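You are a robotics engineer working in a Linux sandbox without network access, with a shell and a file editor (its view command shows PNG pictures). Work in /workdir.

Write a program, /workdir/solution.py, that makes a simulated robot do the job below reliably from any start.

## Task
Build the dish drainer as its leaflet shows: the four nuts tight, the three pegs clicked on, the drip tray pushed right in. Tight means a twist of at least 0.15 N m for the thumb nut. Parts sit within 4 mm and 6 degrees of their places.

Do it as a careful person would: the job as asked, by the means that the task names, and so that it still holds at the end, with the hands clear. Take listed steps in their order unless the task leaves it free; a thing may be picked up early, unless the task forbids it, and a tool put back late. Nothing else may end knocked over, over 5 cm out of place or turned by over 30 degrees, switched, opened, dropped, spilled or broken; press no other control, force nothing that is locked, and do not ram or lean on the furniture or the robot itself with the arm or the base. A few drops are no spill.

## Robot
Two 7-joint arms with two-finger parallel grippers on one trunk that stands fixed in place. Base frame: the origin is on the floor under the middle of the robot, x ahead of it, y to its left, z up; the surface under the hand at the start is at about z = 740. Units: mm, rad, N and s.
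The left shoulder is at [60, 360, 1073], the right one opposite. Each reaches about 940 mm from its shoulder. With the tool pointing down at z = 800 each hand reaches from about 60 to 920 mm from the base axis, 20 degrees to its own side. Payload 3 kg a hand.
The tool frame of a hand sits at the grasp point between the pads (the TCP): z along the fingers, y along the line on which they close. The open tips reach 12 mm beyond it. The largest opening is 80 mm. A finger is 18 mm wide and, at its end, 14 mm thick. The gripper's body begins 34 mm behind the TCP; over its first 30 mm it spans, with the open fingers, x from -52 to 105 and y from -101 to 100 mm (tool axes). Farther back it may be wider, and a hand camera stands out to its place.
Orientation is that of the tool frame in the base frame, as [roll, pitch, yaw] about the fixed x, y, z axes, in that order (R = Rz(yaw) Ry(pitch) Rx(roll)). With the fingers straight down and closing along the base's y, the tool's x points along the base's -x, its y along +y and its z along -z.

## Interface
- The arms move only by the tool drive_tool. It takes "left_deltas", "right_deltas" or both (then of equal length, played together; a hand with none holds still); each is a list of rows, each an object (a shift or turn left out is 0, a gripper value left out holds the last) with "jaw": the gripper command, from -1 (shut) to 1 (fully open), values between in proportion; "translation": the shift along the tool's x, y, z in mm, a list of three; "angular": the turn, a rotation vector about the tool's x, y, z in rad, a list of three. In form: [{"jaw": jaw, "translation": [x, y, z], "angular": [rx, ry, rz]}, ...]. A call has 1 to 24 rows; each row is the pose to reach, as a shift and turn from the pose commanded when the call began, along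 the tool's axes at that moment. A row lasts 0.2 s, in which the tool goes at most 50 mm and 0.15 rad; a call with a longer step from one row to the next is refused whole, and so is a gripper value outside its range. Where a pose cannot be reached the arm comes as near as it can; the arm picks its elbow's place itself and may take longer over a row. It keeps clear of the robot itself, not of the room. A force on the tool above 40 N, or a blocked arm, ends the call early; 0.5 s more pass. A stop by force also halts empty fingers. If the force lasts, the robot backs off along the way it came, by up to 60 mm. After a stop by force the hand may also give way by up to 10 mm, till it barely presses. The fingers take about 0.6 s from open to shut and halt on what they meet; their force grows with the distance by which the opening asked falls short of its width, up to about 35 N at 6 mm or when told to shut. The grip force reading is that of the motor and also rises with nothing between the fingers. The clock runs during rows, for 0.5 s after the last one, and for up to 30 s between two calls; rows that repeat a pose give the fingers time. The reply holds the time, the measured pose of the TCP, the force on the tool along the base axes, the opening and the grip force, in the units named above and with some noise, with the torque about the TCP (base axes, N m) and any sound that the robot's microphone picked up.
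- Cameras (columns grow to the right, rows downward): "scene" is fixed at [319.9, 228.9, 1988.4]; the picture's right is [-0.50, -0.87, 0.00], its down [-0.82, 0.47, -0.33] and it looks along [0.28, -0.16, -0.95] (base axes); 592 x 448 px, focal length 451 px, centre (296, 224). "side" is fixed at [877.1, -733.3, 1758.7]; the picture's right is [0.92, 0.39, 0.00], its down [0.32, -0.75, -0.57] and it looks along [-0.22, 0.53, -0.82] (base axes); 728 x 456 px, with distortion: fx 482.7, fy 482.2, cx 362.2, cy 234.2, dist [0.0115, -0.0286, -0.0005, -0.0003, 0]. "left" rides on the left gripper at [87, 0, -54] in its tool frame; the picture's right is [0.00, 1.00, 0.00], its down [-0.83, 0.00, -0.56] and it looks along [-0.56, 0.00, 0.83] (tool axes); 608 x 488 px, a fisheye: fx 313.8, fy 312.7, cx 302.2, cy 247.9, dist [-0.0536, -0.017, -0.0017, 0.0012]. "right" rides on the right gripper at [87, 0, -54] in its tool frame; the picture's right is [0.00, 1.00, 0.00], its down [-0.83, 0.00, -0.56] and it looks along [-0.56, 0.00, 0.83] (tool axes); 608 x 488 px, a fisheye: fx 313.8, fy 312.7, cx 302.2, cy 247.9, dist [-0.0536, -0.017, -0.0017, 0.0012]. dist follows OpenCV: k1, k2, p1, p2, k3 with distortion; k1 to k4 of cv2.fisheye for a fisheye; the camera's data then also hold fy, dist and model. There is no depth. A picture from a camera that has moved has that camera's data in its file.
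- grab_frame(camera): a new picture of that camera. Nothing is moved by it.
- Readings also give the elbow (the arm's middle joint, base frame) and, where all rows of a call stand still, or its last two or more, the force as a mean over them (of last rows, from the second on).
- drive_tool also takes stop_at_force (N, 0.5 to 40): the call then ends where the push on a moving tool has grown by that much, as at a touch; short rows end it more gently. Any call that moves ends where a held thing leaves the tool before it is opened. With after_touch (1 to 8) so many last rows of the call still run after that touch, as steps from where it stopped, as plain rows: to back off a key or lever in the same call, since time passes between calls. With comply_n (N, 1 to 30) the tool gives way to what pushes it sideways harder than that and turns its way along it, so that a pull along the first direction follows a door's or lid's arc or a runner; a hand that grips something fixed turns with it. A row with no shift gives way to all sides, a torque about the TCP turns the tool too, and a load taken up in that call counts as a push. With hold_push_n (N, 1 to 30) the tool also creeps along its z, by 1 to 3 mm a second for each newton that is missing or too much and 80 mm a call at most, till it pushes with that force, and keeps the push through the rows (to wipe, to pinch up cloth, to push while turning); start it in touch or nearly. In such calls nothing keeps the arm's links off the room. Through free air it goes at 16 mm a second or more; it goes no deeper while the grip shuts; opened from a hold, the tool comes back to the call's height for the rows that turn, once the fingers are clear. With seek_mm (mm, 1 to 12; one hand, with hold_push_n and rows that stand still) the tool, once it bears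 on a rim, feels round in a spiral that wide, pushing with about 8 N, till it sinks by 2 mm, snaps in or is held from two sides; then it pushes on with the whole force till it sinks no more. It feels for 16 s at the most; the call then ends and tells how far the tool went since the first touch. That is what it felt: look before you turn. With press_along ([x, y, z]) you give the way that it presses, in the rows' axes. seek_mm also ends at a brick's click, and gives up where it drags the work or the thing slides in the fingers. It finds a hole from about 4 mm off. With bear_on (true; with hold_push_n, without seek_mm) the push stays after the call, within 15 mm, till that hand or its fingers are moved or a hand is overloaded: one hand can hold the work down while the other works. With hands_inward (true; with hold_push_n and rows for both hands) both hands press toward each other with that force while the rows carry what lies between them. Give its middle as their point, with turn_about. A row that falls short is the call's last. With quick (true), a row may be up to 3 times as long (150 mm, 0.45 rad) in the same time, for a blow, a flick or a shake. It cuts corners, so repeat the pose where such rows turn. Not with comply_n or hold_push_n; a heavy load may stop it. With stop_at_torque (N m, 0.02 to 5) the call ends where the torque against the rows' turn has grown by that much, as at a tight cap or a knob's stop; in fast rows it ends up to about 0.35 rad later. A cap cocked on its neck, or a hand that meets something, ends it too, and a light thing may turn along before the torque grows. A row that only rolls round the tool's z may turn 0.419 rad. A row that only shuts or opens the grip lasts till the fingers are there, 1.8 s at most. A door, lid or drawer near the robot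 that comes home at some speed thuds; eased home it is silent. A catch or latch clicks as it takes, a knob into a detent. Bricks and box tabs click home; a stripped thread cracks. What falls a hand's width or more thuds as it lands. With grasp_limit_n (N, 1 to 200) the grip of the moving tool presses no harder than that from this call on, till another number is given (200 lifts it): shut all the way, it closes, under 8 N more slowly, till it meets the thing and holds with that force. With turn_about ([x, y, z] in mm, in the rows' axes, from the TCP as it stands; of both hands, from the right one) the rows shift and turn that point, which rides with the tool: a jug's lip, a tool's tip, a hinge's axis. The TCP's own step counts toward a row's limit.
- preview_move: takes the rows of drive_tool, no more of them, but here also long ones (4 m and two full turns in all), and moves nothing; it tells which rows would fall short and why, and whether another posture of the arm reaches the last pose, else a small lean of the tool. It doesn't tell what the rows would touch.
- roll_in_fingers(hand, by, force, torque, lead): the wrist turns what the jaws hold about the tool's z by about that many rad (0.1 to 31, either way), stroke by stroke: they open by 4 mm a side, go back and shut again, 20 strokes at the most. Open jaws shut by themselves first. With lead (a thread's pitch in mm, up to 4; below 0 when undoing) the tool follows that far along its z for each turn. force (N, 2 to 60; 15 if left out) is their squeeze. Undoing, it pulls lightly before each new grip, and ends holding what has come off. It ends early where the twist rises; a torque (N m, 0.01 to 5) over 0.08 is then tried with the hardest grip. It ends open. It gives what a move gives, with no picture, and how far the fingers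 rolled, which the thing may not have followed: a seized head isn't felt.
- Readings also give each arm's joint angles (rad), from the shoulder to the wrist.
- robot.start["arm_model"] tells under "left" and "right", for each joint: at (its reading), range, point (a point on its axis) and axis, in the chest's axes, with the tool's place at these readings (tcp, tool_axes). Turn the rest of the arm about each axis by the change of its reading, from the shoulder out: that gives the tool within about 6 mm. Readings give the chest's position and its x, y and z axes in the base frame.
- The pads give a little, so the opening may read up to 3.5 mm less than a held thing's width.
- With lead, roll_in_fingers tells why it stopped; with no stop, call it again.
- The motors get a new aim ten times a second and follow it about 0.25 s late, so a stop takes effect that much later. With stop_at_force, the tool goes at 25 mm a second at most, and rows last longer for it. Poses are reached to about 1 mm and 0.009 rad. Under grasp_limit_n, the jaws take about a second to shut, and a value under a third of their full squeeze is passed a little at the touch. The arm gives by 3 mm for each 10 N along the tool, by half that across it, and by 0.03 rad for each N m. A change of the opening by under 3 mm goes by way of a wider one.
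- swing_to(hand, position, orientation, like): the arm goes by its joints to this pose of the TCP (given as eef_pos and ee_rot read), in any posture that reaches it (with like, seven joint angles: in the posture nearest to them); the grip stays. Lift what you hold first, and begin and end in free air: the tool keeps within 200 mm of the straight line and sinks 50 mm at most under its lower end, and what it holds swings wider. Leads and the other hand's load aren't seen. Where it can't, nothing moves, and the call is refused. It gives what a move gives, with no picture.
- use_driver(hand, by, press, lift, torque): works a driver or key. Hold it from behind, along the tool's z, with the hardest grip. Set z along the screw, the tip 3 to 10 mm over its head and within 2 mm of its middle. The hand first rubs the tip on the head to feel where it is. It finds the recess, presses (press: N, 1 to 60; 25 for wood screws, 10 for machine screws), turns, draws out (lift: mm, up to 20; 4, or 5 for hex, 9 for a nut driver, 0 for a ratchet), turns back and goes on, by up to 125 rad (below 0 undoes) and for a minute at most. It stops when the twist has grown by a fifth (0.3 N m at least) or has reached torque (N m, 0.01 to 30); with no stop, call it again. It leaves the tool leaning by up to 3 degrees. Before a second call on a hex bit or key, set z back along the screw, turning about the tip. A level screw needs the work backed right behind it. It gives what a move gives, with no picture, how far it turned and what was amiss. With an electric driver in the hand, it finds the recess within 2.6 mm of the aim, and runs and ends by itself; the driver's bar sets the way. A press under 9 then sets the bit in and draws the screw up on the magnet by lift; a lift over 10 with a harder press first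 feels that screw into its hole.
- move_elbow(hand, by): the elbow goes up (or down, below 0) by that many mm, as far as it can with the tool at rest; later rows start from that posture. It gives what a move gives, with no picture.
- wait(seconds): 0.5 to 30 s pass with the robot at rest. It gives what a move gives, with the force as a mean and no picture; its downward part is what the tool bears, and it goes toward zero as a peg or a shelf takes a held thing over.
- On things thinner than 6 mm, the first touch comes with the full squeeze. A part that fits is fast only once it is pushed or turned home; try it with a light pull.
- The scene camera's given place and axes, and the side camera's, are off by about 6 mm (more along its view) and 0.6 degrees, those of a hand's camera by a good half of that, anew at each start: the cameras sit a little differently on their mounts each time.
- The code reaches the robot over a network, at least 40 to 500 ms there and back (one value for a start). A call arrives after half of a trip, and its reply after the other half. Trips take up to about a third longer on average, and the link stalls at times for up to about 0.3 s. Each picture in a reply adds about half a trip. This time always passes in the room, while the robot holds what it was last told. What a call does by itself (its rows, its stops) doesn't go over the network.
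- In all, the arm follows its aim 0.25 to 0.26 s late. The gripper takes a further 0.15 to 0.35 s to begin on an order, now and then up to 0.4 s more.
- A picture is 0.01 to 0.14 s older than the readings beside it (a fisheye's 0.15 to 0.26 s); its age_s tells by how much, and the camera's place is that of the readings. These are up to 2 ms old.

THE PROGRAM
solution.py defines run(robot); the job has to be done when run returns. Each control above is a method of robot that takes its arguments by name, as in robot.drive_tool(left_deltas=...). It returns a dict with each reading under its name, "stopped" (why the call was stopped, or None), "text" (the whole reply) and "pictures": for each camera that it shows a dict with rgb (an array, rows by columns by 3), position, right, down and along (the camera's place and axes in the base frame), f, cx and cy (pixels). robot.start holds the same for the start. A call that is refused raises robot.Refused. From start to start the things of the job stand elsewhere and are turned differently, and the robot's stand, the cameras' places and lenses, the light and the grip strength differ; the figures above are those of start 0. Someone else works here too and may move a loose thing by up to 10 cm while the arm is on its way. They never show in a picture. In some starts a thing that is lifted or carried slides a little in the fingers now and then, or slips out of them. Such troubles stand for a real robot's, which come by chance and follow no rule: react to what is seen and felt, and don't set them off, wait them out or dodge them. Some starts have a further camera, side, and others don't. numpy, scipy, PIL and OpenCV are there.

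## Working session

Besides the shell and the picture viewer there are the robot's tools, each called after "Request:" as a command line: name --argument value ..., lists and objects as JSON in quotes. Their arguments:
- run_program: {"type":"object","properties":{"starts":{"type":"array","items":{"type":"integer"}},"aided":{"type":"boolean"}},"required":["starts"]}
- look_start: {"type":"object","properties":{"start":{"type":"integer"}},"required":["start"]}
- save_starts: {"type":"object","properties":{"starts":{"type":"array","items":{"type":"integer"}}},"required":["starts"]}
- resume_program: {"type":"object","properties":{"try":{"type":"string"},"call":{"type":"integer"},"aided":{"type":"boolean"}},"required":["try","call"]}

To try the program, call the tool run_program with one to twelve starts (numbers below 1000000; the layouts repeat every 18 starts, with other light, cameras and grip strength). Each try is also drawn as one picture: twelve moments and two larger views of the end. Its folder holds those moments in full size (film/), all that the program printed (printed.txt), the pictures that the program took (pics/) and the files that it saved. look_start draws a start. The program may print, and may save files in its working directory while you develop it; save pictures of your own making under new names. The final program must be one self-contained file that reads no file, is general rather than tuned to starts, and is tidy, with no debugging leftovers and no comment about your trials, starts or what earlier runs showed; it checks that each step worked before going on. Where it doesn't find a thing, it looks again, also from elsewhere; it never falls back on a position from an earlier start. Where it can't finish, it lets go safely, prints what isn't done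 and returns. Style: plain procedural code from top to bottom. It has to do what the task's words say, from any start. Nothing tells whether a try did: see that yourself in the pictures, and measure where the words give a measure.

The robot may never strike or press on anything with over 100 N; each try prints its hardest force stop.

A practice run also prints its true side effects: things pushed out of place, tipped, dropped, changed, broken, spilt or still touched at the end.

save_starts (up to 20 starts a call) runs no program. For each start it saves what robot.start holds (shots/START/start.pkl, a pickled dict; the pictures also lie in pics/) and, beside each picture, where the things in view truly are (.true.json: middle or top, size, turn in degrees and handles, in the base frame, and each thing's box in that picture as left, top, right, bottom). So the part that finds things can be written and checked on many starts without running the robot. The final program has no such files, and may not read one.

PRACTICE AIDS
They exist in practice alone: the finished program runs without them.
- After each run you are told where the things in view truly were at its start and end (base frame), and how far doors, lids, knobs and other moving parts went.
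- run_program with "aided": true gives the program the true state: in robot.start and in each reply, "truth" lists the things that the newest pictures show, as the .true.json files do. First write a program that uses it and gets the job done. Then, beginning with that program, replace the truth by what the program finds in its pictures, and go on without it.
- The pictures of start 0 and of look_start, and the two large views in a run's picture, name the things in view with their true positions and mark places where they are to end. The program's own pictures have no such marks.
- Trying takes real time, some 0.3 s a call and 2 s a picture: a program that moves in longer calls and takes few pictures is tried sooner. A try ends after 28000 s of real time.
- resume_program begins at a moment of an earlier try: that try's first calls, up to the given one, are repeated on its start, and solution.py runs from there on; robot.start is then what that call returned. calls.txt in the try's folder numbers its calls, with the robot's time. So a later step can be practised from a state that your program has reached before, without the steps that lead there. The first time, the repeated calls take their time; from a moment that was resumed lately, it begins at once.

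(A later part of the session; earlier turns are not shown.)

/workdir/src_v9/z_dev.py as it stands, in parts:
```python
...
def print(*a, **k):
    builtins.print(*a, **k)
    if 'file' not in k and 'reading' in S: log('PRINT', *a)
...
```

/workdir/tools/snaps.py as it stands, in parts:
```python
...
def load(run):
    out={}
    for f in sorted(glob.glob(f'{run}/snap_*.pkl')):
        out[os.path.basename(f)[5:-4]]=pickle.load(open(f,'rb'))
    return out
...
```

View /tmp/o.png

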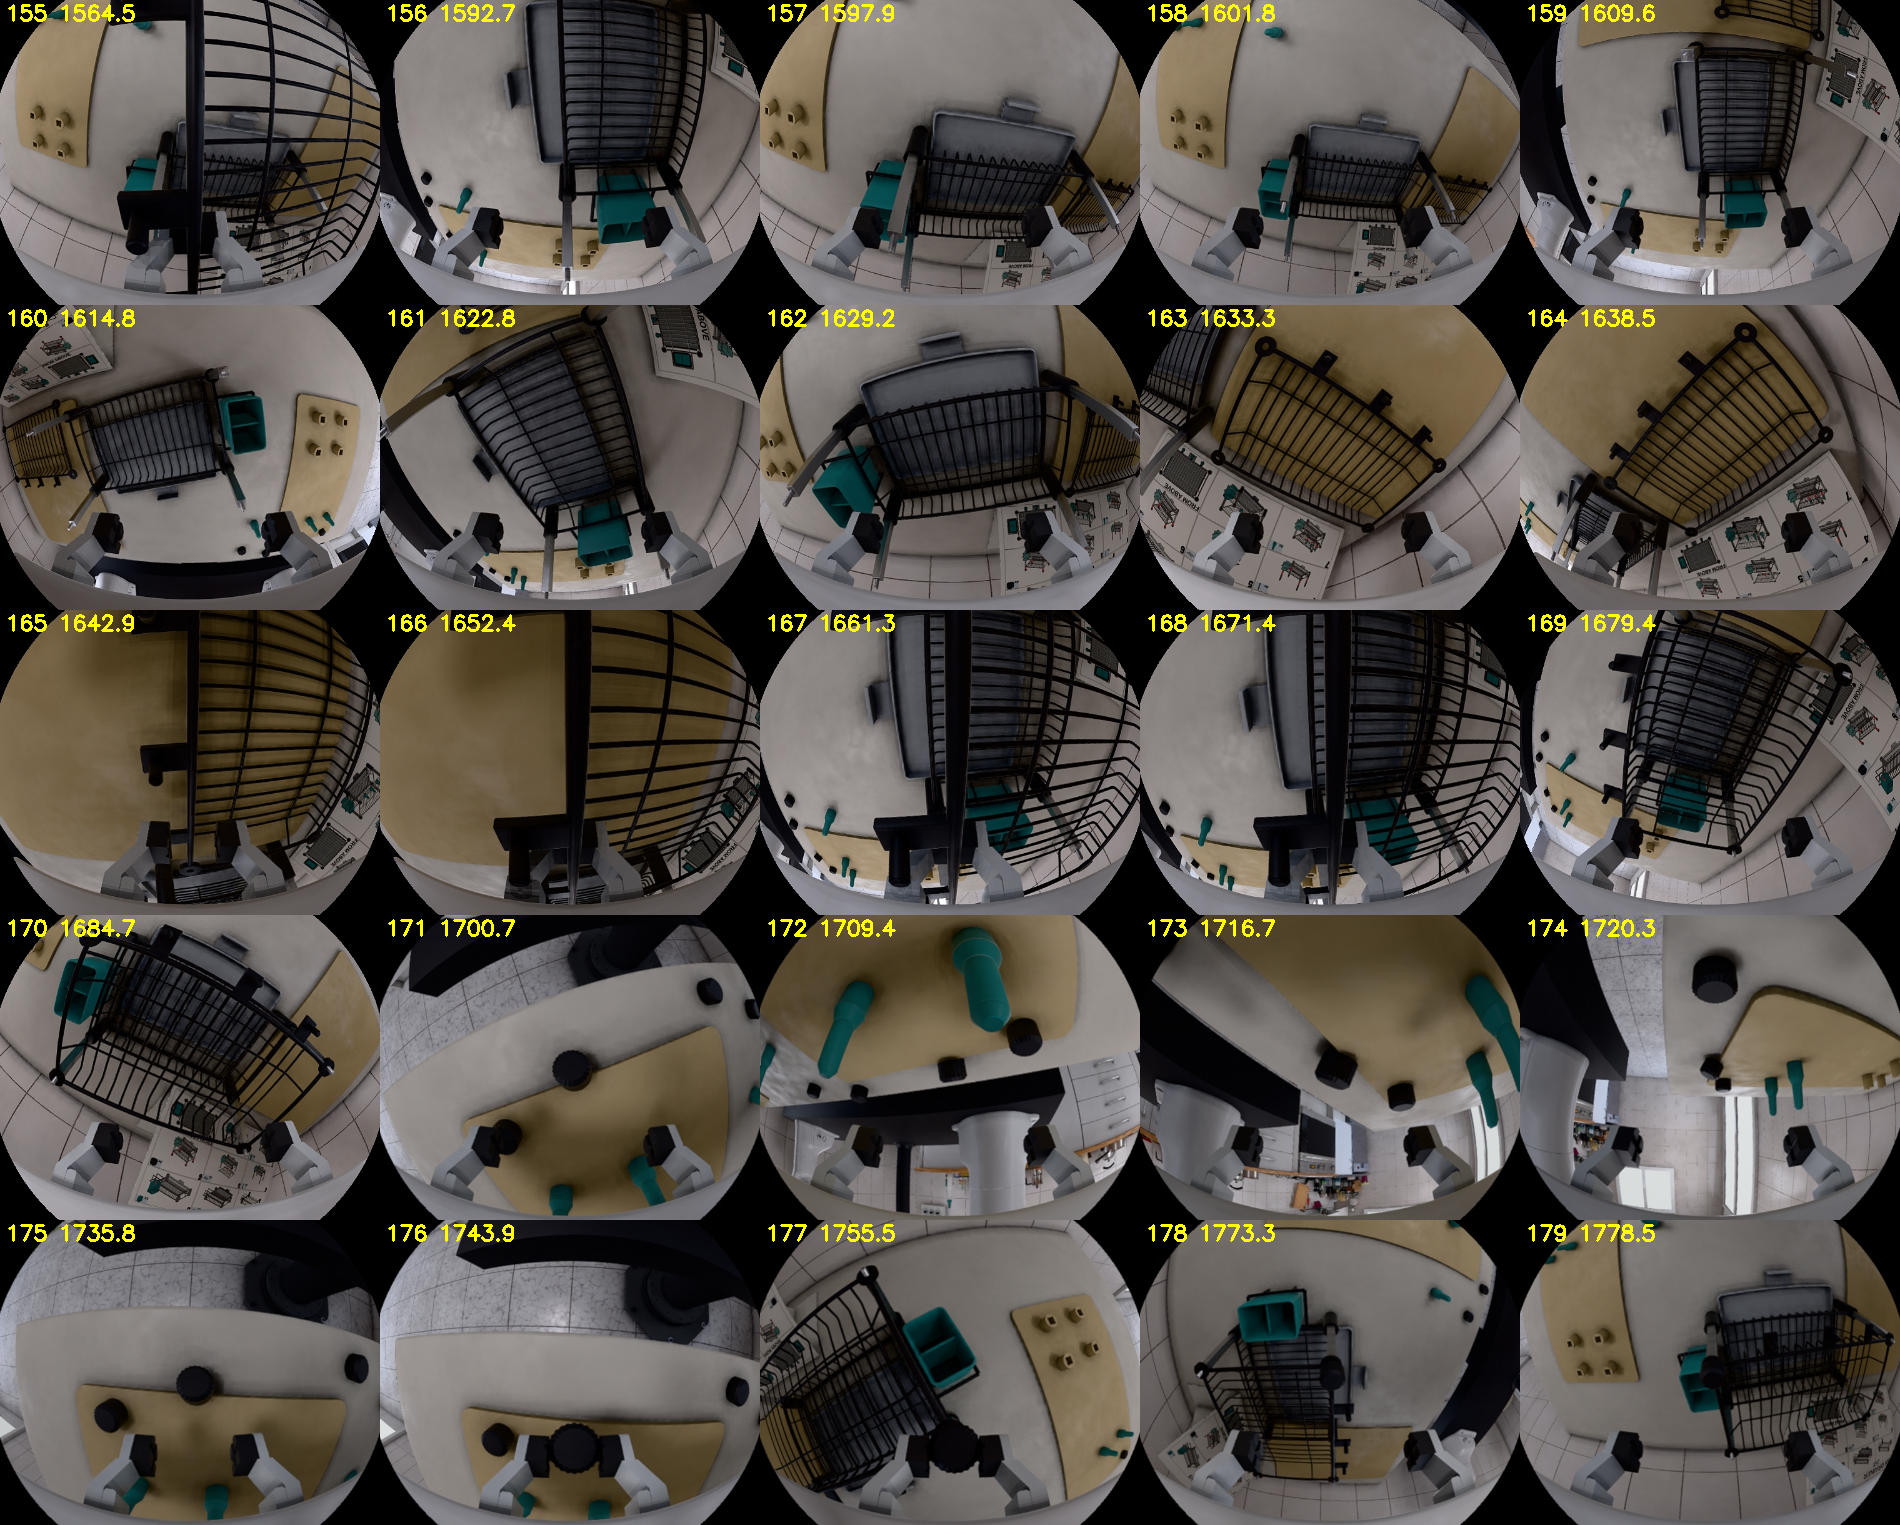

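```bash
cd /workdir/runs/038_start1017; cat > /tmp/sheet.py <<'E'
import cv2,numpy as np,glob,json,os,sys
os.chdir('/workdir/runs/'+sys.argv[1]); a,b=map(float,sys.argv[2:4])
F=[f for f in sorted(glob.glob('pics/*.png'),key=lambda f:int(os.path.basename(f).split('_')[0])) if '/000' not in f]
G=[l.split() for l in open('calls.txt') if 'grab' in l]
ims=[]
for k,(f,g) in enumerate(zip(F,G)):
    if a<float(g[1])<b:
        j=json.load(open(f[:-3]+'json')); print(k,f,g[:2],np.round(j['position']),np.round(j['along'],2))
        im=cv2.imread(f); cv2.putText(im,'%d %s'%(k,g[1]),(5,30),0,1,(0,255,255),2); ims.append(im)
n=3 if len(ims)<7 else 4 if len(ims)<17 else 5
ims=[cv2.resize(i,(1800//n,1445//n),interpolation=cv2.INTER_AREA) for i in ims[:25]]; ims+=[ims[0]*0]*(-len(ims)%n)
cv2.imwrite('/tmp/o.png',np.vstack([np.hstack(ims[i:i+n]) for i in range(0,len(ims),n)]))
E
python3 /tmp/sheet.py 038_start1017 1420 1600; awk '$2>1450 && $2<1600' calls.txt | tr '\n' ';'
```

```text
142 pics/695_left.png ['638', '1427.2'] [ 621.  205. 1018.] [ 0.53 -0.19 -0.83]
143 pics/697_left.png ['640', '1431.1'] [ 672.   71. 1021.] [ 0.28  0.48 -0.83]
144 pics/699_left.png ['642', '1436.4'] [636. 316. 990.] [ 0.1   0.55 -0.83]
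145 pics/703_left.png ['646', '1442.8'] [527. 510. 991.] [ 0.53 -0.2  -0.83]
146 pics/706_left.png ['648', '1447.6'] [559. 510. 874.] [ 0.17 -0.55 -0.82]
147 pics/712_left.png ['654', '1458.3'] [565. 510. 870.] [ 0.17 -0.54 -0.82]
148 pics/717_left.png ['659', '1470.2'] [540. 114. 992.] [ 0.02 -0.57 -0.82]
149 pics/735_left.png ['677', '1510.2'] [586. 585. 993.] [ 0.29 -0.48 -0.83]
150 pics/739_left.png ['681', '1516.6'] [550. 365. 990.] [ 0.44  0.36 -0.82]
151 pics/742_left.png ['684', '1523.5'] [559. 516. 876.] [ 0.17 -0.55 -0.82]
152 pics/751_left.png ['692', '1537.0'] [564. 516. 869.] [ 0.17 -0.55 -0.82]
153 pics/756_left.png ['697', '1548.8'] [544. 115. 995.] [ 0.04 -0.59 -0.81]
154 pics/759_left.png ['700', '1557.2'] [ 586.  221. 1081.] [ 0.08 -0.54 -0.84]
155 pics/762_left.png ['703', '1564.5'] [ 428.  -49. 1082.] [ 0.53  0.19 -0.83]
156 pics/774_left.png ['715', '1592.7'] [ 590.  172. 1003.] [ 0.1  -0.55 -0.83]
157 pics/777_left.png ['718', '1597.9'] [ 477.  -31. 1005.] [ 0.53  0.19 -0.83]
649 1451.0 s drive_tool;650 1452.3 s drive_tool;651 1453.6 s drive_tool;652 1455.1 s drive_tool;653 1458.1 s drive_tool;654 1458.3 s grab_frame;655 1463.8 s drive_tool;656 1465.0 s wait;657 1468.8 s drive_tool;658 1470.0 s wait;659 1470.2 s grab_frame;660 1478.2 s drive_tool;661 1479.4 s wait;662 1482.5 s drive_tool;663 1484.8 s drive_tool;664 1486.0 s wait;665 1488.8 s drive_tool;666 1490.0 s wait;667 1491.9 s drive_tool;668 1494.7 s drive_tool;669 1496.0 s drive_tool;670 1497.3 s drive_tool;671 1498.7 s drive_tool;672 1501.2 s drive_tool;673 1503.7 s drive_tool;674 1505.8 s drive_tool;675 1508.8 s drive_tool;676 1510.0 s wait;677 1510.2 s grab_frame;678 1512.9 s drive_tool;679 1514.1 s wait;680 1516.4 s drive_tool;681 1516.6 s grab_frame;682 1520.5 s drive_tool;683 1523.4 s drive_tool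;684 1523.5 s grab_frame;685 1526.9 s drive_tool;686 1528.2 s drive_tool;687 1529.5 s drive_tool;688 1530.8 s drive_tool;689 1532.1 s drive_tool;690 1533.8 s drive_tool;691 1536.8 s drive_tool;692 1537.0 s grab_frame;693 1542.5 s drive_tool;694 1543.7 s wait;695 1547.4 s drive_tool;696 1548.6 s wait;697 1548.8 s grab_frame;698 1555.8 s drive_tool;699 1557.0 s wait;700 1557.2 s grab_frame;701 1561.0 s drive_tool;702 1564.3 s drive_tool;703 1564.5 s grab_frame;704 1568.4 s drive_tool;705 1569.6 s wait;706 1572.7 s drive_tool;707 1575.6 s drive_tool;708 1578.4 s drive_tool;709 1579.8 s drive_tool;710 1581.6 s drive_tool;711 1583.3 s drive_tool;712 1585.5 s drive_tool;713 1591.3 s drive_tool;714 1592.5 s wait;715 1592.7 s grab_frame;716 1595.4 s drive_tool;717 1597.7 s drive_tool;718 1597.9 s grab_frame;
```

View /tmp/o.png

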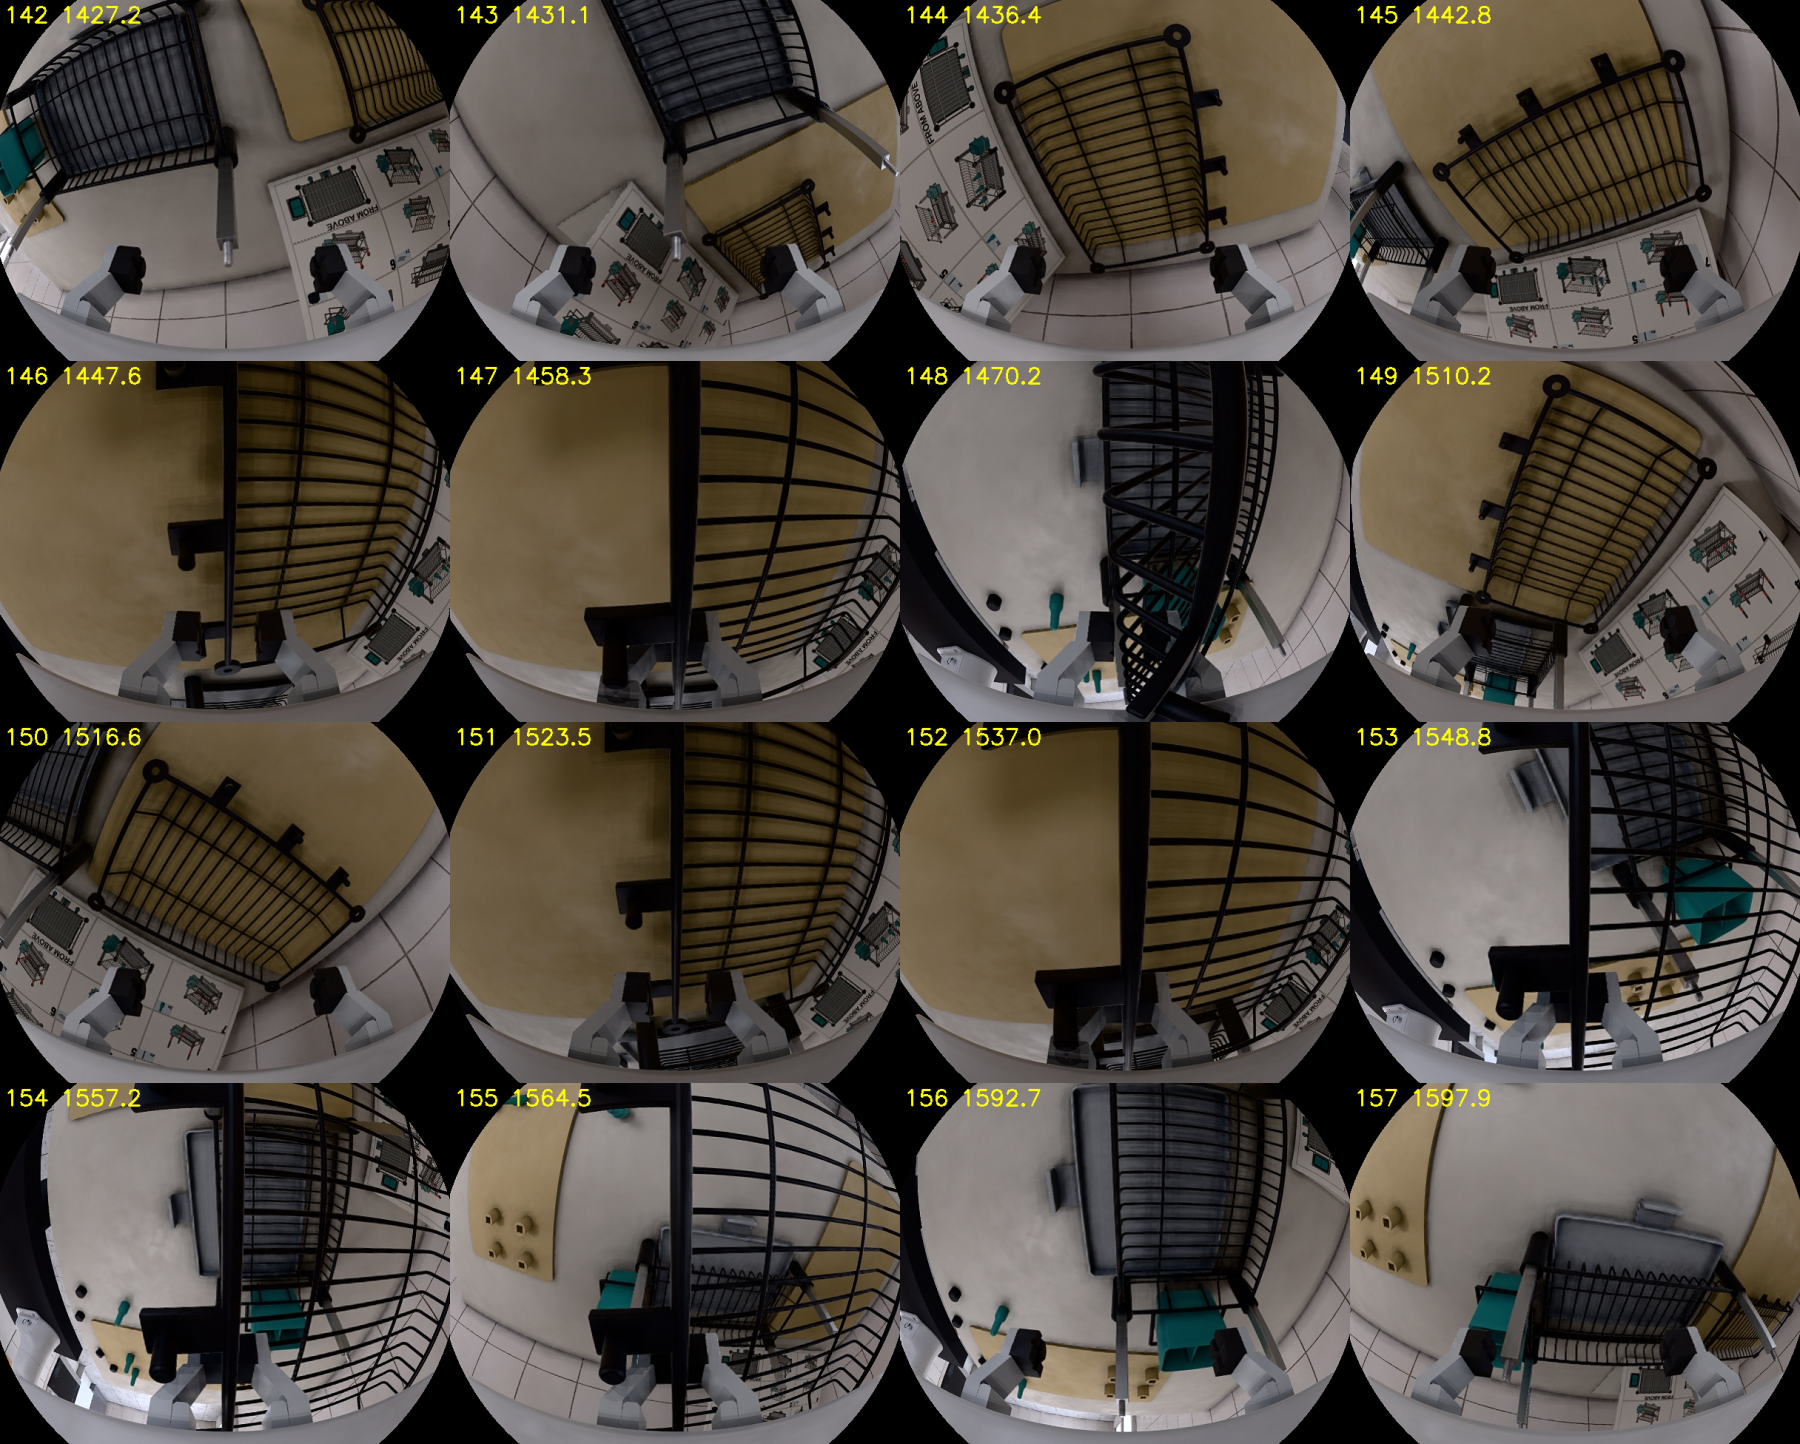

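```bash
cd /workdir; sed -n 95,330p src/f_handle.py
```

```text
                continue
            poses = routes @ way['grip']
            poses[:, -1] = routes[:, -1] @ way['carry']
            leading = effort(hand, poses.reshape(-1, 4, 4), way['wide'], things).reshape(len(routes), -1).max(1)
            inward = spot(S['frame']['pose']) - poses[:, 0, :3, 3]
            leading += 0.25 * (1 + np.sum(poses[:, 0, :3, 0] * inward, 1) / np.linalg.norm(inward, axis=1))
            cost += taking.min() + leading.min()
            if cost < best['cost']:
                path, spin = divmod(leading.argmin(), SYMMETRY[kind])
                best = {'cost': cost, 'hand': hand, 'style': way, 'from': thing['pose'] @ spins(kind)[taking.argmin()],
                        'path': path, 'spin': spins(kind)[spin]}
    return best if 'hand' in best else None


def lift(kind):
    """How far a part is raised before it is carried anywhere."""
    return max(45, ENTRY[kind] + 25)


def close_on(thing, way):
    """Brings the hand round a part, if that is still where it was seen, and shuts it."""
    hand, kind, wide = way['hand'], thing['kind'], way['style']['wide']
    target = way['from'] @ way['style']['reach']
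    S['tried'].append((hand, id(way['style'])))
    travel(hand, target @ shift(z=-STANDOFF), wide)
    pics = unhidden([picture(hand)], thing)
    T = fit(pics, kind, thing['pose'], (0, 1), (9, 5, 3, 2), stiffness=2)
    if 'seat' not in thing and (agreement(pics, kind, T, 3.5) < 0.45 or apart(T, thing['pose'])[0] > 5):
        raise Trouble('the %s is no longer where it was seen' % kind)
    if move(hand, target, stride=12, rest=1, stop_at_force=8) and apart(tool(hand), target)[0] > 6:
        raise Trouble('the fingers met something on their way to the %s' % kind)
    if not S['reading']['stopped']:
        settle(hand, target, within=0.5)
    if force(hand)[2] > 2.5:
        move(hand, raised(aim(hand), force(hand)[2] / 3), rest=2)
    narrow, spare = way['style']['narrow'], 1.5 if 'seat' in thing else 4
    if grip(hand, 0, grasp_limit_n=200) or not max(narrow / 3, narrow - 3) < opening(hand) < narrow + spare:
        grip(hand, wide)
        thing.pop('seat', None)
        raise Trouble('the fingers did not get the %s' % kind)
    miss = inv(target) @ tool(hand)
    thing.update(pose=way['from'], home=way['from'], style=way['style'],
                 grip=way['style']['grip'] @ shift(*spot(miss) * [1, 0, 1]) @ turn(y=np.degrees(rotvec(miss)[1])))


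def take(thing, paths):
    """Picks a part up in such a way that it can go along one of the paths.  Gives that way, or None."""
    locate(thing)
    way = plan(thing, paths)
    if way:
        close_on(thing, way)
        S['load'], kind, hand, start = thing, thing['kind'], way['hand'], aim(way['hand'])
        aloft = raised(start @ inv(way['style']['grip']) @ way['style']['carry'], lift(kind))
        if move(hand, aloft, stride=12, rest=1, stop_at_force=LIFTING_FORCE[kind]):
            move(hand, start, stride=5, rest=1, stop_at_force=15)
            release()
            raise Trouble('the %s is caught on something' % kind)
        regard()
    return way


def regard(margin=0.15):
    """Notes how the load really sits in the fingers.  That it has slid or swung is believed if this
    fits the picture better by the margin.  Gives the picture."""
    hand, load = S['hand'], S['load']
    kind, pics = load['kind'], [picture(hand)]
    at = pics[0]['tool']
    expected = at @ inv(load['grip'])
    T = fit(pics, kind, expected, ANY_WAY, (3, 2, 2), stiffness=HELD_FAST, about=at)
    share = agreement(pics, kind, T) + margin * (0.3 if kind == 'post' else 1)
    slides = [raised(T, -drop) for drop in (0, 4, 9, -5)]
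    swings = [at @ turn(size * x, size * y) @ inv(load['grip'])
              for size in range(5, 35, 5) for x, y in ((1, 0), (0, 1), (-1, 0), (0, -1))]
    for k, guess in enumerate(slides + swings):
        if k >= len(slides) and (share > VERY_SURE or kind in ('nut', 'peg')):
            break
        guess = fit(pics, kind, guess, ANY_WAY, (10, 6, 4, 3, 2, 2), stiffness=HELD_LOOSELY, about=shift(*spot(at)))
        doubt = (kind == 'post') * max(apart(guess, expected)[1] - 5, 0) / 120  # a post is seen along its length
        if agreement(pics, kind, guess) > max(share + doubt, SURE):
            T, share = guess, agreement(pics, kind, guess) - doubt
    load.update(pose=T, grip=inv(T) @ at)
    return pics


def height_over(goal):
    return S['load']['pose'][2, 3] - goal[2, 3]


def lower(goal, entry):
    """Lets the load down toward its goal, well aimed from this height on.  Tells whether it has come to bear."""
    hand, G = S['hand'], S['load']['grip']
    above = raised(goal, entry + 4) @ G
    if move(hand, above, stride=8, rest=1, stop_at_force=5):
        return True
    settle(hand, above, within=0.35, point=spot(inv(G)))
    return bool(move(hand, raised(aim(hand), -entry - 8), stride=3, rest=2, stop_at_force=4))


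def sink(goal):
    """Lowers the load into what guides it, feeling round for the opening if need be.  Tells whether it is in."""
    hand, kind = S['hand'], S['load']['kind']
    if not lower(goal, ENTRY[kind]) and not move(hand, raised(aim(hand), -6), stride=2, rest=2, stop_at_force=4):
        return False
    if ON_RIM[kind] < height_over(goal) < ENTRY[kind] + 8:
        drive(hand, [aim(hand)] * 2, hold_push_n=5, seek_mm=4, press_along=(-tool(hand)[2, :3]).tolist())
    if height_over(goal) > GUIDED[kind] or kind == 'basket':
        regard(margin=0)
    return height_over(goal) < GUIDED[kind] and (kind != 'basket' or lean(S['load']['pose']) < 1.5)


def let_go(thing):
    """Opens the hand and draws it back."""
    hand, S['load'] = S['hand'], None
    grip(hand, thing['style']['wide'])
    move(hand, aim(hand) @ shift(z=-STANDOFF), stride=15)


def release():
    let_go(S['load'])


def stand_frame(goal):
    """Lowers the frame onto its far feet, and then about these till it stands.  They are drawn along a little,
    because they would jam if they were pushed."""
    hand, frame, hold = S['hand'], S['load'], S['load']['style']['grip']
    regard()
    poses = [goal @ shift(0, -share * hold[1, 3] / 10, 3 * share - 3) @ tipping(hold, share * lean(frame['pose']), 0)
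             @ between(hold, frame['grip'], share) for share in np.linspace(1, 0, 21)]
    if not move(hand, poses[0], stride=8, stop_at_force=15):
        drive(hand, poses + [poses[-1]] * 2, stop_at_force=15)
    if apart(tool(hand), poses[-1])[0] > 20:
        raise Trouble('the frame has come down on something')


def put_down(goal):
    """Sets the load down where nothing has to fit, or a post into a holder."""
    load = S['load']
    G = load['style']['carry'] if load['kind'] == 'frame' else load['grip']
    travel(S['hand'], raised(goal, lift(load['kind'])) @ G)
    if load['kind'] == 'frame':
        stand_frame(goal)
    elif load['kind'] == 'post' and lean(goal) < TOPPLED:
        regard()
        sink(goal)
    else:
        lower(goal, 3)
    release()
    load['pose'] = goal


def least_under(values, points):
    """For each cell of a map, its least value under these points when they are shifted there."""
    kernel = np.zeros((71, 71), np.uint8)
    kernel[tuple(np.round(points[:, :2] / CELL).astype(int).T + 35)] = 1
    return cv2.erode(np.float32(values), kernel)


def free_places(thing):
    """Poses on bare, flat ground in which a small part is out of the way and easy to reach."""
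    kind, places = thing['kind'], []
    site = area(*[apply(S['site'], block(*box)) for box in SITE if loose('tray')])
    fallen = footprints([post for post in fallen_posts() if post is not thing])
    room = np.min([distance_from(footprints(others(thing))), distance_from(site) - 40, distance_from(fallen) - 90], 0)
    levels = S['off_boards'] < -5, (S['off_boards'] > 15) & (S['off_table'] < 15)
    rest = placed(thing['pose'] if lean(thing['pose']) > 60 else turn(z=heading(thing['pose'])), [0, 0, 0])
    if kind == 'post':
        rest = turn(y=90)
    elif lean(rest) > 135:  # what is upside down is tipped till it settles on its side
        rest = turn(y=105)
    rest = shift(*-apply(rest, MIDDLE[kind])[:2], -apply(rest, cloud(kind))[:, 2].min()) @ rest
    for yaw in range(0, 360, 45 if lean(rest) > 60 or kind == 'cup' else 360):
        points = apply(turn(z=yaw) @ rest, cloud(kind))
        flat, gap = np.any([least_under(level, points) for level in levels], 0), least_under(room, points)
        score = np.minimum(gap, 60) - np.linalg.norm(GRID - SPARE_GROUND, axis=2) / 10
        score[~flat | (gap <= 25)] = -np.inf
        for _ in range(5):
            if score.max() > -np.inf:
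                xy = GRID[np.unravel_index(score.argmax(), MAP)]
                places.append(shift(*xy, ground(xy)) @ turn(z=yaw) @ rest)
                score[np.linalg.norm(GRID - xy, axis=2) < np.abs(points[:, :2]).max() + 40] = -np.inf
    return places


def empty_holders():
    return [holder['pose'] for holder in loose('holder')
            if all(apart(holder['pose'], post['pose'])[0] > 20 for post in loose('post'))]


def set_aside(thing, paths=()):
    """Moves a small part to a free place (a fallen post best into a holder) from which it can go along one of
    these paths, if any are given.  Tells whether there was a way to."""
    for places in (empty_holders() * (thing['kind'] == 'post'), free_places(thing)):
        places = [T for T in places if not paths or plan(dict(thing, pose=T), paths, things=others(thing))]
        way = places and take(thing, [[place, raised(place, lift(thing['kind']))] for place in places])
        if way:
            put_down(places[way['path']] @ way['spin'])
            return True
    return False


def pushes(post):
    """The ways to push a fallen post, on its side or an end, as far as it meets no thing, step or edge.
    Each is the place of touch, facing along the push, and the post's poses at every 15 mm."""
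    flat = min(post['pose'] @ spins('post') @ turn(y=-90) @ shift(SHOULDER / 2, 0, -6), key=lean)
    flat, points, obstacles = placed(turn(z=heading(flat)), spot(flat)), points_of([post]), points_of(others(post))
    levers = [(0, 1e6)] + [(s * y, -s * pivot) for s in (-1, 1) for y, pivot in ((40, 100), (65, 105), (65, 150))]
    touches = [(flat @ turn(z=yaw) @ shift(-6, y), pivot) for yaw in (90, -90) for y, pivot in levers]
    touches += [(flat @ shift(-SHOULDER / 2), 1e6), (flat @ shift(STUD_TOP - SHOULDER / 2) @ turn(z=180), 1e6)]
    gap, floor = min(cdist(points, obstacles).min() - 1, 4), ground(points).max()
    for touch, pivot in touches:
        poses, axis = [], touch @ shift(y=pivot)
        for far in np.arange(15, min(abs(pivot), 160), 15):
            T = axis @ turn(z=np.degrees(np.arctan(far / pivot))) @ inv(axis) @ post['pose']
            points = apply(T, cloud('post'))
            blocked = cdist(points, obstacles).min() < gap or ground(points).max() > floor
            if blocked or on_map('off_table', points).max() > 40:
                break
            poses.append(T)
        yield touch, poses


def straddling(pose, things):
    """How awkward it is to pick up a post that lies in this pose."""
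    poses = np.array([pose @ spin @ way['grip'] for way in STYLES['post'] for spin in spins('post')])
    poses = poses[poses[:, 2, 2] < -0.7]
    return min(reaching(hand, poses, 34, things, lift('post')).min() for hand in SIDE)


def plan_push(post):
    """The easiest push that brings a fallen post to where a hand can straddle it better, or None."""
    things, best = others(post), {'cost': np.inf}
    fixed = others(post, *loose('nut', 'peg'))
    wanted = straddling(post['pose'], fixed) - 0.8
    for touch, poses in pushes(post):
        for hand in SIDE:
            costs = reaching(hand, touch @ shift(-21) @ FINGERTIPS, 0, things, 0)
```

```bash
cd /workdir; sed -n 422,545p src/e_find.py; sed -n 95,330p src/g_steps.py
```

```text
def note_holders():
    """Notes the square holders in which the posts stand.  They are turned like the rows that they form."""
    feet = np.array([complex(*spot(post['pose'])[:2]) for post in loose('post')])
    spans = feet[:, None] - feet
    rows = np.sum(spans[np.abs(spans) < 1.25 * np.abs(spans[spans != 0]).min()] ** 4)
    square = turn(z=np.angle(rows, deg=True) / 4)
    S['things'] += [{'kind': 'holder', 'pose': placed(square, spot(post['pose']))} for post in loose('post')]


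def squared(pics, T):
    """A post in a holder is turned like that, which its own outline tells less well, and marks the holder's place."""
    for holder in loose('holder'):
        if lean(T) < 3 and apart(T, holder['pose'])[0] < 6 and abs(wrap(heading(T) - heading(holder['pose']), 90)) < 16:
            T = fit(pics, 'post', T @ turn(z=wrap(heading(holder['pose']) - heading(T), 90)), (0, 1, 3, 4))
            holder['pose'] = placed(holder['pose'], spot(T))
    return T


def on_table(T):
    """The pose of a flat part, without the small errors that lift or tilt it."""
    return shift(*spot(T)[:2], S['table']) @ turn(z=heading(T))


def loose(*kinds):
    return [thing for thing in S['things'] if thing['kind'] in kinds and 'seat' not in thing]


def mounted(*kinds):
    return [thing for thing in S['things'] if 'seat' in thing and (thing['kind'] in kinds or not kinds)]


def drainer():
    return [S['frame']] + mounted()


def shift_drainer(change):
    """Notes that the frame has moved, with all that is on it."""
    for thing in drainer():
        thing['pose'] = change @ thing['pose']


def is_fallen_post(thing):
    return thing['kind'] == 'post' and lean(thing['pose']) > TOPPLED


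def fallen_posts():
    return [post for post in loose('post') if is_fallen_post(post)]


def nearest_to(thing, *kinds):
    """The loose parts of these kinds, by their distance from a thing."""
    return sorted(loose(*kinds), key=lambda other: np.linalg.norm(middle(other) - middle(thing)))


def find_again(thing):
    """Searches for a part that is not where it was: first round that place, then all over the table."""
    last = middle(thing)
    thing['lost'] = True
    S.update(lowest=S['table'] + 235, floors=floors() * (thing['kind'] not in FLOORS))
    try:
        pics = views(np.append(last[:2], S['table'] + 20), 300, pitches=(0, 0, 0))
        try:
            found = search(thing['kind'], 1, pics, np.linalg.norm(GRID - last[:2], axis=2) < 220)
        except Trouble:
            found = search(thing['kind'], 1, pics + look_round(), whole_table())
        thing['pose'] = found[0]['pose']
        thing['lost'] = False
        S['things'] = others(*found)
    finally:
        S.update(lowest=S['table'], floors=np.zeros(MAP))


def locate(thing):
    """Looks closely at a part from two sides, or from more if in doubt, and notes its pose.  Gives the pictures."""
    kind = thing['kind']
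    for _ in range(3):
        if thing.get('lost'):
            find_again(thing)
        pics = unhidden(views(middle(thing), DISTANCE[kind], thing), thing)
        T, share = pose_near(pics, kind, thing['pose'])
        if 0.4 < share < VERY_SURE:
            pics = unhidden(views(middle(thing), DISTANCE[kind], thing, earlier=pics), thing)
            T, share = pose_near(pics, kind, thing['pose'])
        if share > SURE:
            thing['pose'] = squared(pics, T) if kind == 'post' else T
            return pics
        thing['lost'] = True
    raise Trouble('the %s is not seen well enough' % kind)


def follow_drainer(pics):
    """Corrects the pose of the frame and of all that is on it.  Tells whether the pictures show it there."""
    top = (mounted('basket') or [S['frame']])[0]
    pics = unhidden(pics, top)
    T = fit(pics, top['kind'], top['pose'], ON_TABLE, (5, 3, 2, 2), stiffness=0.5)
    if agreement(pics, top['kind'], T, least=400) < SURE:
        return False
    shift_drainer(T @ inv(top['pose']))
    return True


def locate_drainer():
    """Looks at the frame with all that is on it, and searches for it if it has been moved."""
    frame = S['frame']
    for _ in range(3):
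        pics = views(apply(frame['pose'], [20, 0, 110 if mounted('basket') else 40]), DISTANCE['frame'], frame)
        seen, before = follow_drainer(pics), frame['pose']
        for thing in drainer():
            thing['lost'] = not seen
        if seen:
            return pics
        if S['load']:
            break
        find_again(frame)
        frame['pose'] = on_table(frame['pose'])
        for thing in mounted():
            thing.update(pose=frame['pose'] @ inv(before) @ thing['pose'], lost=False)
    raise Trouble('the frame is not seen well enough')
    S['site'] = frame['pose'] = on_table(frame['pose'])


def start_tray():
    """Lays the tray before the frame, and leads it by its wall between the runners as far as the hand has room."""
    frame, tray = S['frame'], loose('tray')[0]
    if not frame_has_room():
        place_frame()
    if not coincide(tray['pose'], frame['pose'] @ TRAY_PATH[1], 15, 4):
        if not take(tray, [frame['pose'] @ TRAY_PATH]):
            raise Trouble('the tray cannot be brought to the frame')
        put_down(frame['pose'] @ TRAY_PATH[1])
    if not follow_drainer(locate(tray)):
        locate_drainer()
    if not coincide(tray['pose'], frame['pose'] @ TRAY_PATH[1], 15, 4):
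        raise Trouble('the tray does not lie before the frame')
    tray['pose'] = on_table(tray['pose'])
    way = plan(tray, [frame['pose'] @ TRAY_PATH[1:]], lifted=False)
    if not way:
        raise Trouble('the tray is out of reach')
    close_on(tray, way)
    hand, G = way['hand'], tray['grip']
    stages = np.array([frame['pose'] @ shift(0, y, 1) @ G for y in range(-150, -99, 5)])
    room = np.isfinite(effort(hand, stages, 20, others(tray))) & (trial(hand, stages, 20, [frame])[1] > 10)
    farthest = -155 + 5 * np.cumprod(room).sum()
    S['load'] = tray
    move(hand, frame['pose'] @ shift(0, -200, 1) @ G, stride=3, swing=1, rest=1, stop_at_force=4)
    for aside in (0, 1.5, -1.5, 3, -3):
        start = frame['pose'] @ shift(aside, -172, 1) @ G
        move(hand, start, stride=5, rest=1, stop_at_force=4)
        settle(hand, start, within=0.4, point=apply(inv(G), [0, 85, 0]))
        if feed_tray(min(farthest, -148)):
            feed_tray(farthest)
            tray['seat'] = 0
            break
    else:
        move(hand, frame['pose'] @ shift(0, -200, 1) @ G, stride=8)
    release()
    tray['pose'] = on_table(tray['pose'])
    if loose('tray'):
        raise Trouble('the tray does not go in between the runners')


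def feed_tray(depth):
    """Leads the tray in the hand straight on to this y of the frame.  Tells whether no corner has caught."""
    hand, frame = S['hand'], S['frame']['pose']
    ahead = frame[:3, 1] * (depth - (inv(frame) @ S['load']['pose'])[1, 3])
    stopped = move(hand, shift(*ahead) @ aim(hand), stride=3.5, rest=2, stop_at_force=4)
    return not stopped and abs(twist(hand)) < 0.2


def seen_on_seat(thing):
    """Looks at a mounted part.  Gives its pose in its seat's axes, or None if it isn't seen there."""
    kind = thing['kind']
    point = TRAY_HANDLE if kind == 'tray' else MIDDLE[kind]
    pics = views(apply(thing['pose'], point), 200, thing)
    if not follow_drainer(pics):
        locate_drainer()
        pics = views(apply(thing['pose'], point), 200, thing)
    pics = unhidden(pics, thing)
    T = fit(pics, kind, thing['pose'], ON_TABLE if kind == 'tray' else LEVEL, (10, 6, 4, 2, 2))
    if agreement(pics, kind, T) < 0.45:
        return None
    thing['pose'] = T
    return inv(base_of(kind)['pose'] @ SEATS[kind][thing['seat']]) @ T


def push_tray():
    """Pushes the tray by its handle up to the stop at the back.  Tells whether it was felt to stop there."""
    frame, tray = S['frame'], mounted('tray')[0]
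    out = (inv(frame['pose']) @ tray['pose'])[1, 3] - 8
    path = np.array([frame['pose'] @ shift(y=y) for y in np.linspace(out, 0, 7)])
    way = plan(dict(tray, pose=path[0]), [path], TRAY_PUSH, lifted=False, things=others(tray))
    if not way:
        raise Trouble('the handle of the tray is out of reach')
    hand, G = way['hand'], way['style']['grip']
    travel(hand, path[0] @ G @ shift(z=-STANDOFF), way['style']['wide'])
    move(hand, path[0] @ G, stride=12, rest=1, stop_at_force=4)
    reached, before, stopped = out, -np.inf, None
    while before + 2 < reached < -1.5 and apart(tool(hand), frame['pose'] @ shift(y=reached) @ G)[0] < 5:
        stopped = (reached < -8 and move(hand, frame['pose'] @ shift(y=-6) @ G, stride=5, stop_at_force=4)
                   or move(hand, frame['pose'] @ shift(y=5) @ G, stride=1.2, rest=2, stop_at_force=3))
        before, reached = reached, (inv(frame['pose']) @ tool(hand) @ inv(G))[1, 3]
    tray['pose'] = frame['pose'] @ shift(y=np.clip(reached, out + 8, 1))
    move(hand, frame['pose'] @ shift(y=reached - 5) @ G @ shift(z=-STANDOFF), stride=15)
    return stopped and reached > -1.5


def fit_tray():
    """Brings the tray in if it is still loose, and sees to it that it is right in."""
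    if loose('tray'):
        start_tray()
        push_tray()
    tray = mounted('tray')[0]
    for _ in range(3):
        offset = seen_on_seat(tray)
        tray['done'] = offset is not None and offset[1, 3] > -1.5 or push_tray()
        if tray['done']:
            return
        if offset is None:
            del tray['seat']
            tray['lost'] = True
            break
    raise Trouble('the tray is not right in')


def base_of(kind):
    return mounted('basket')[0] if kind in ('nut', 'peg') else S['frame']


def urgency(thing):
    """Sorts first the parts that have been lost once, then those that lie on their side, then the nearest."""
    return 'lost' not in thing, lean(thing['pose']) < TOPPLED, thing['pose'][0, 3]


def fetch(kind, seats):
    """Picks up a part of this kind for one of these seats, making room first if need be.  Gives the way."""
    paths = [[raised(base_of(kind)['pose'] @ seat, z) for z in (4 * (kind == 'nut'), lift(kind))] for seat in seats]
    for _ in range(5):
        first = min(loose(kind), key=urgency)
        for thing in nearest_to(first, kind):
            way = take(thing, paths)
            if way:
                return way
            if is_fallen_post(thing) and make_room(thing, paths):
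                break
        else:
            if kind in ('post', 'basket') or not make_room(first, paths):
                break
    raise Trouble('the %s is out of reach' % kind)


def free_seats(kind):
    """The numbers of the seats that may be filled next.  A post in the one beside a fallen post would be in the way."""
    free = [k for k in range(NUMBER[kind]) if k not in [thing['seat'] for thing in mounted(kind)]]
    if kind == 'post' and fallen_posts() and len(free) > 1:
        seats = S['frame']['pose'] @ SEATS[kind]
        free.remove(min(free, key=lambda k: np.linalg.norm(spot(seats[k]) - middle(fallen_posts()[0]))))
    return free


def mount(kind):
    """Brings one more part of this kind onto a free seat.  A nut is kept in the fingers if they can turn it so."""
    free = free_seats(kind)
    way = fetch(kind, [SEATS[kind][k] for k in free])
    hand, thing, seat = S['hand'], S['load'], SEATS[kind][free[way['path']]] @ way['spin']
    for _ in range(3):
        goal = hover(base_of(kind), seat, ENTRY[kind] + (8 if kind == 'basket' else 20))
        if sink(goal) and (kind != 'peg' or click_on(goal)):
            break
        move(hand, raised(aim(hand), ENTRY[kind] + 8 - height_over(goal)), stride=8)
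    else:
        raise Trouble('the %s does not go into its place' % kind)
    thing['seat'] = free[way['path']]
    if kind == 'nut' and way['style'] is STYLES['nut'][0]:
        return
    release()
    thing['pose'] = raised(goal, NUT_ON_STUD * (kind == 'nut'))


def next_mounted(kind):
    """The part of this kind that is on its seat but not done with; if there is none, one more is mounted."""
    if all(thing.get('done') for thing in mounted(kind)):
        mount(kind)
    return next(thing for thing in mounted(kind) if not thing.get('done'))


def fit_part(kind):
    """Puts the cup, a post or the basket into its place and looks whether it sits there."""
    thing = next_mounted(kind)
    offset = seen_on_seat(thing)
    if offset is None or np.linalg.norm(spot(offset)) > 3.3:
        del thing['seat']
        raise Trouble('the %s does not sit in its place' % kind)
    thing['done'] = True


def fit_peg():
    """Clicks one more peg on."""
    next_mounted('peg')['done'] = True


def click_on(goal):
    """Presses the peg down its pin.  Tells whether it has clicked home."""
    hand = S['hand']
    for limit in (13, 20):
        move(hand, raised(aim(hand), -height_over(goal) - limit / 3), stride=1.5, rest=2, stop_at_force=limit)
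        if 'heard' in S['reading']['text'] and height_over(goal) < 6:
            return True
    regard()
    return height_over(goal) < 2


def twist(hand):
    """The torque with which the work resists a turn of the tool about its axis."""
    return -np.dot(S['reading'][hand + '_moment'], tool(hand)[:3, 2])


def roll(hand, angle, down=0.0, regrip=False, **options):
    """Rolls the hand about its axis, with a nut or (to grip it anew) round it.  Tells why it stopped, or None."""
    count = int(abs(angle) / 0.41) + 1
    rows = [{'translation': [0, 0, down * k / count], 'angular': [0, 0, angle * k / count]}
            for k in range(1, count + 1)]
    if regrip:
        rows = [{'jaw': 35 / 40 - 1}] + rows + [rows[-1], dict(rows[-1], jaw=-1)]
    stopped = call('drive_tool', **{hand + '_deltas': rows}, **options)
    S['aim'][hand] = tool(hand)
    return stopped


def fit_nut():
    """Puts one more nut on its stud, runs it down stroke by stroke, and makes it tight."""
    nut = next_mounted('nut')
    if not S['load']:
        seen_on_seat(nut)
        nut['pose'] = shift(*spot(nut['pose']))
        way = plan(nut, [[nut['pose']]], STYLES['nut'][:1], lifted=False)
        if not way:
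            raise Trouble('the nut is out of reach on its stud')
        close_on(nut, way)
        S['load'] = nut
    hand, seat = S['hand'], base_of('nut')['pose'] @ SEATS['nut'][nut['seat']]
    arm = S['robot'].start['arm_model'][hand]
    sense = np.sign(np.dot(arm['axis'][6], arm['tool_axes'][2]))
    first, last = np.sort(sense * np.array(arm['range'][6])) + [0.3, -0.3]
    centre, preload, reached = spot(tool(hand)), 0.8, [0]
    for _ in range(16):
        room = last - sense * S['reading'][hand + '_joint angles'][6]
        down = min(room / (2 * np.pi) * THREAD + preload, tool(hand)[2, 3] - seat[2, 3] - 13.5)
        stopped = room > 0.3 and roll(hand, room, down, stop_at_torque=0.1)
        preload *= room <= 0.3
        room = last - sense * S['reading'][hand + '_joint angles'][6]
        if not stopped or room < 1.4:
            roll(hand, -2 if stopped else room - (last - first), regrip=True, grasp_limit_n=12)
            plumb = pointing(heading(tool(hand) @ inv(pointing(0))))
            settle(hand, placed(plumb, [*centre[:2], tool(hand)[2, 3]]), within=1.0, tries=1)
```

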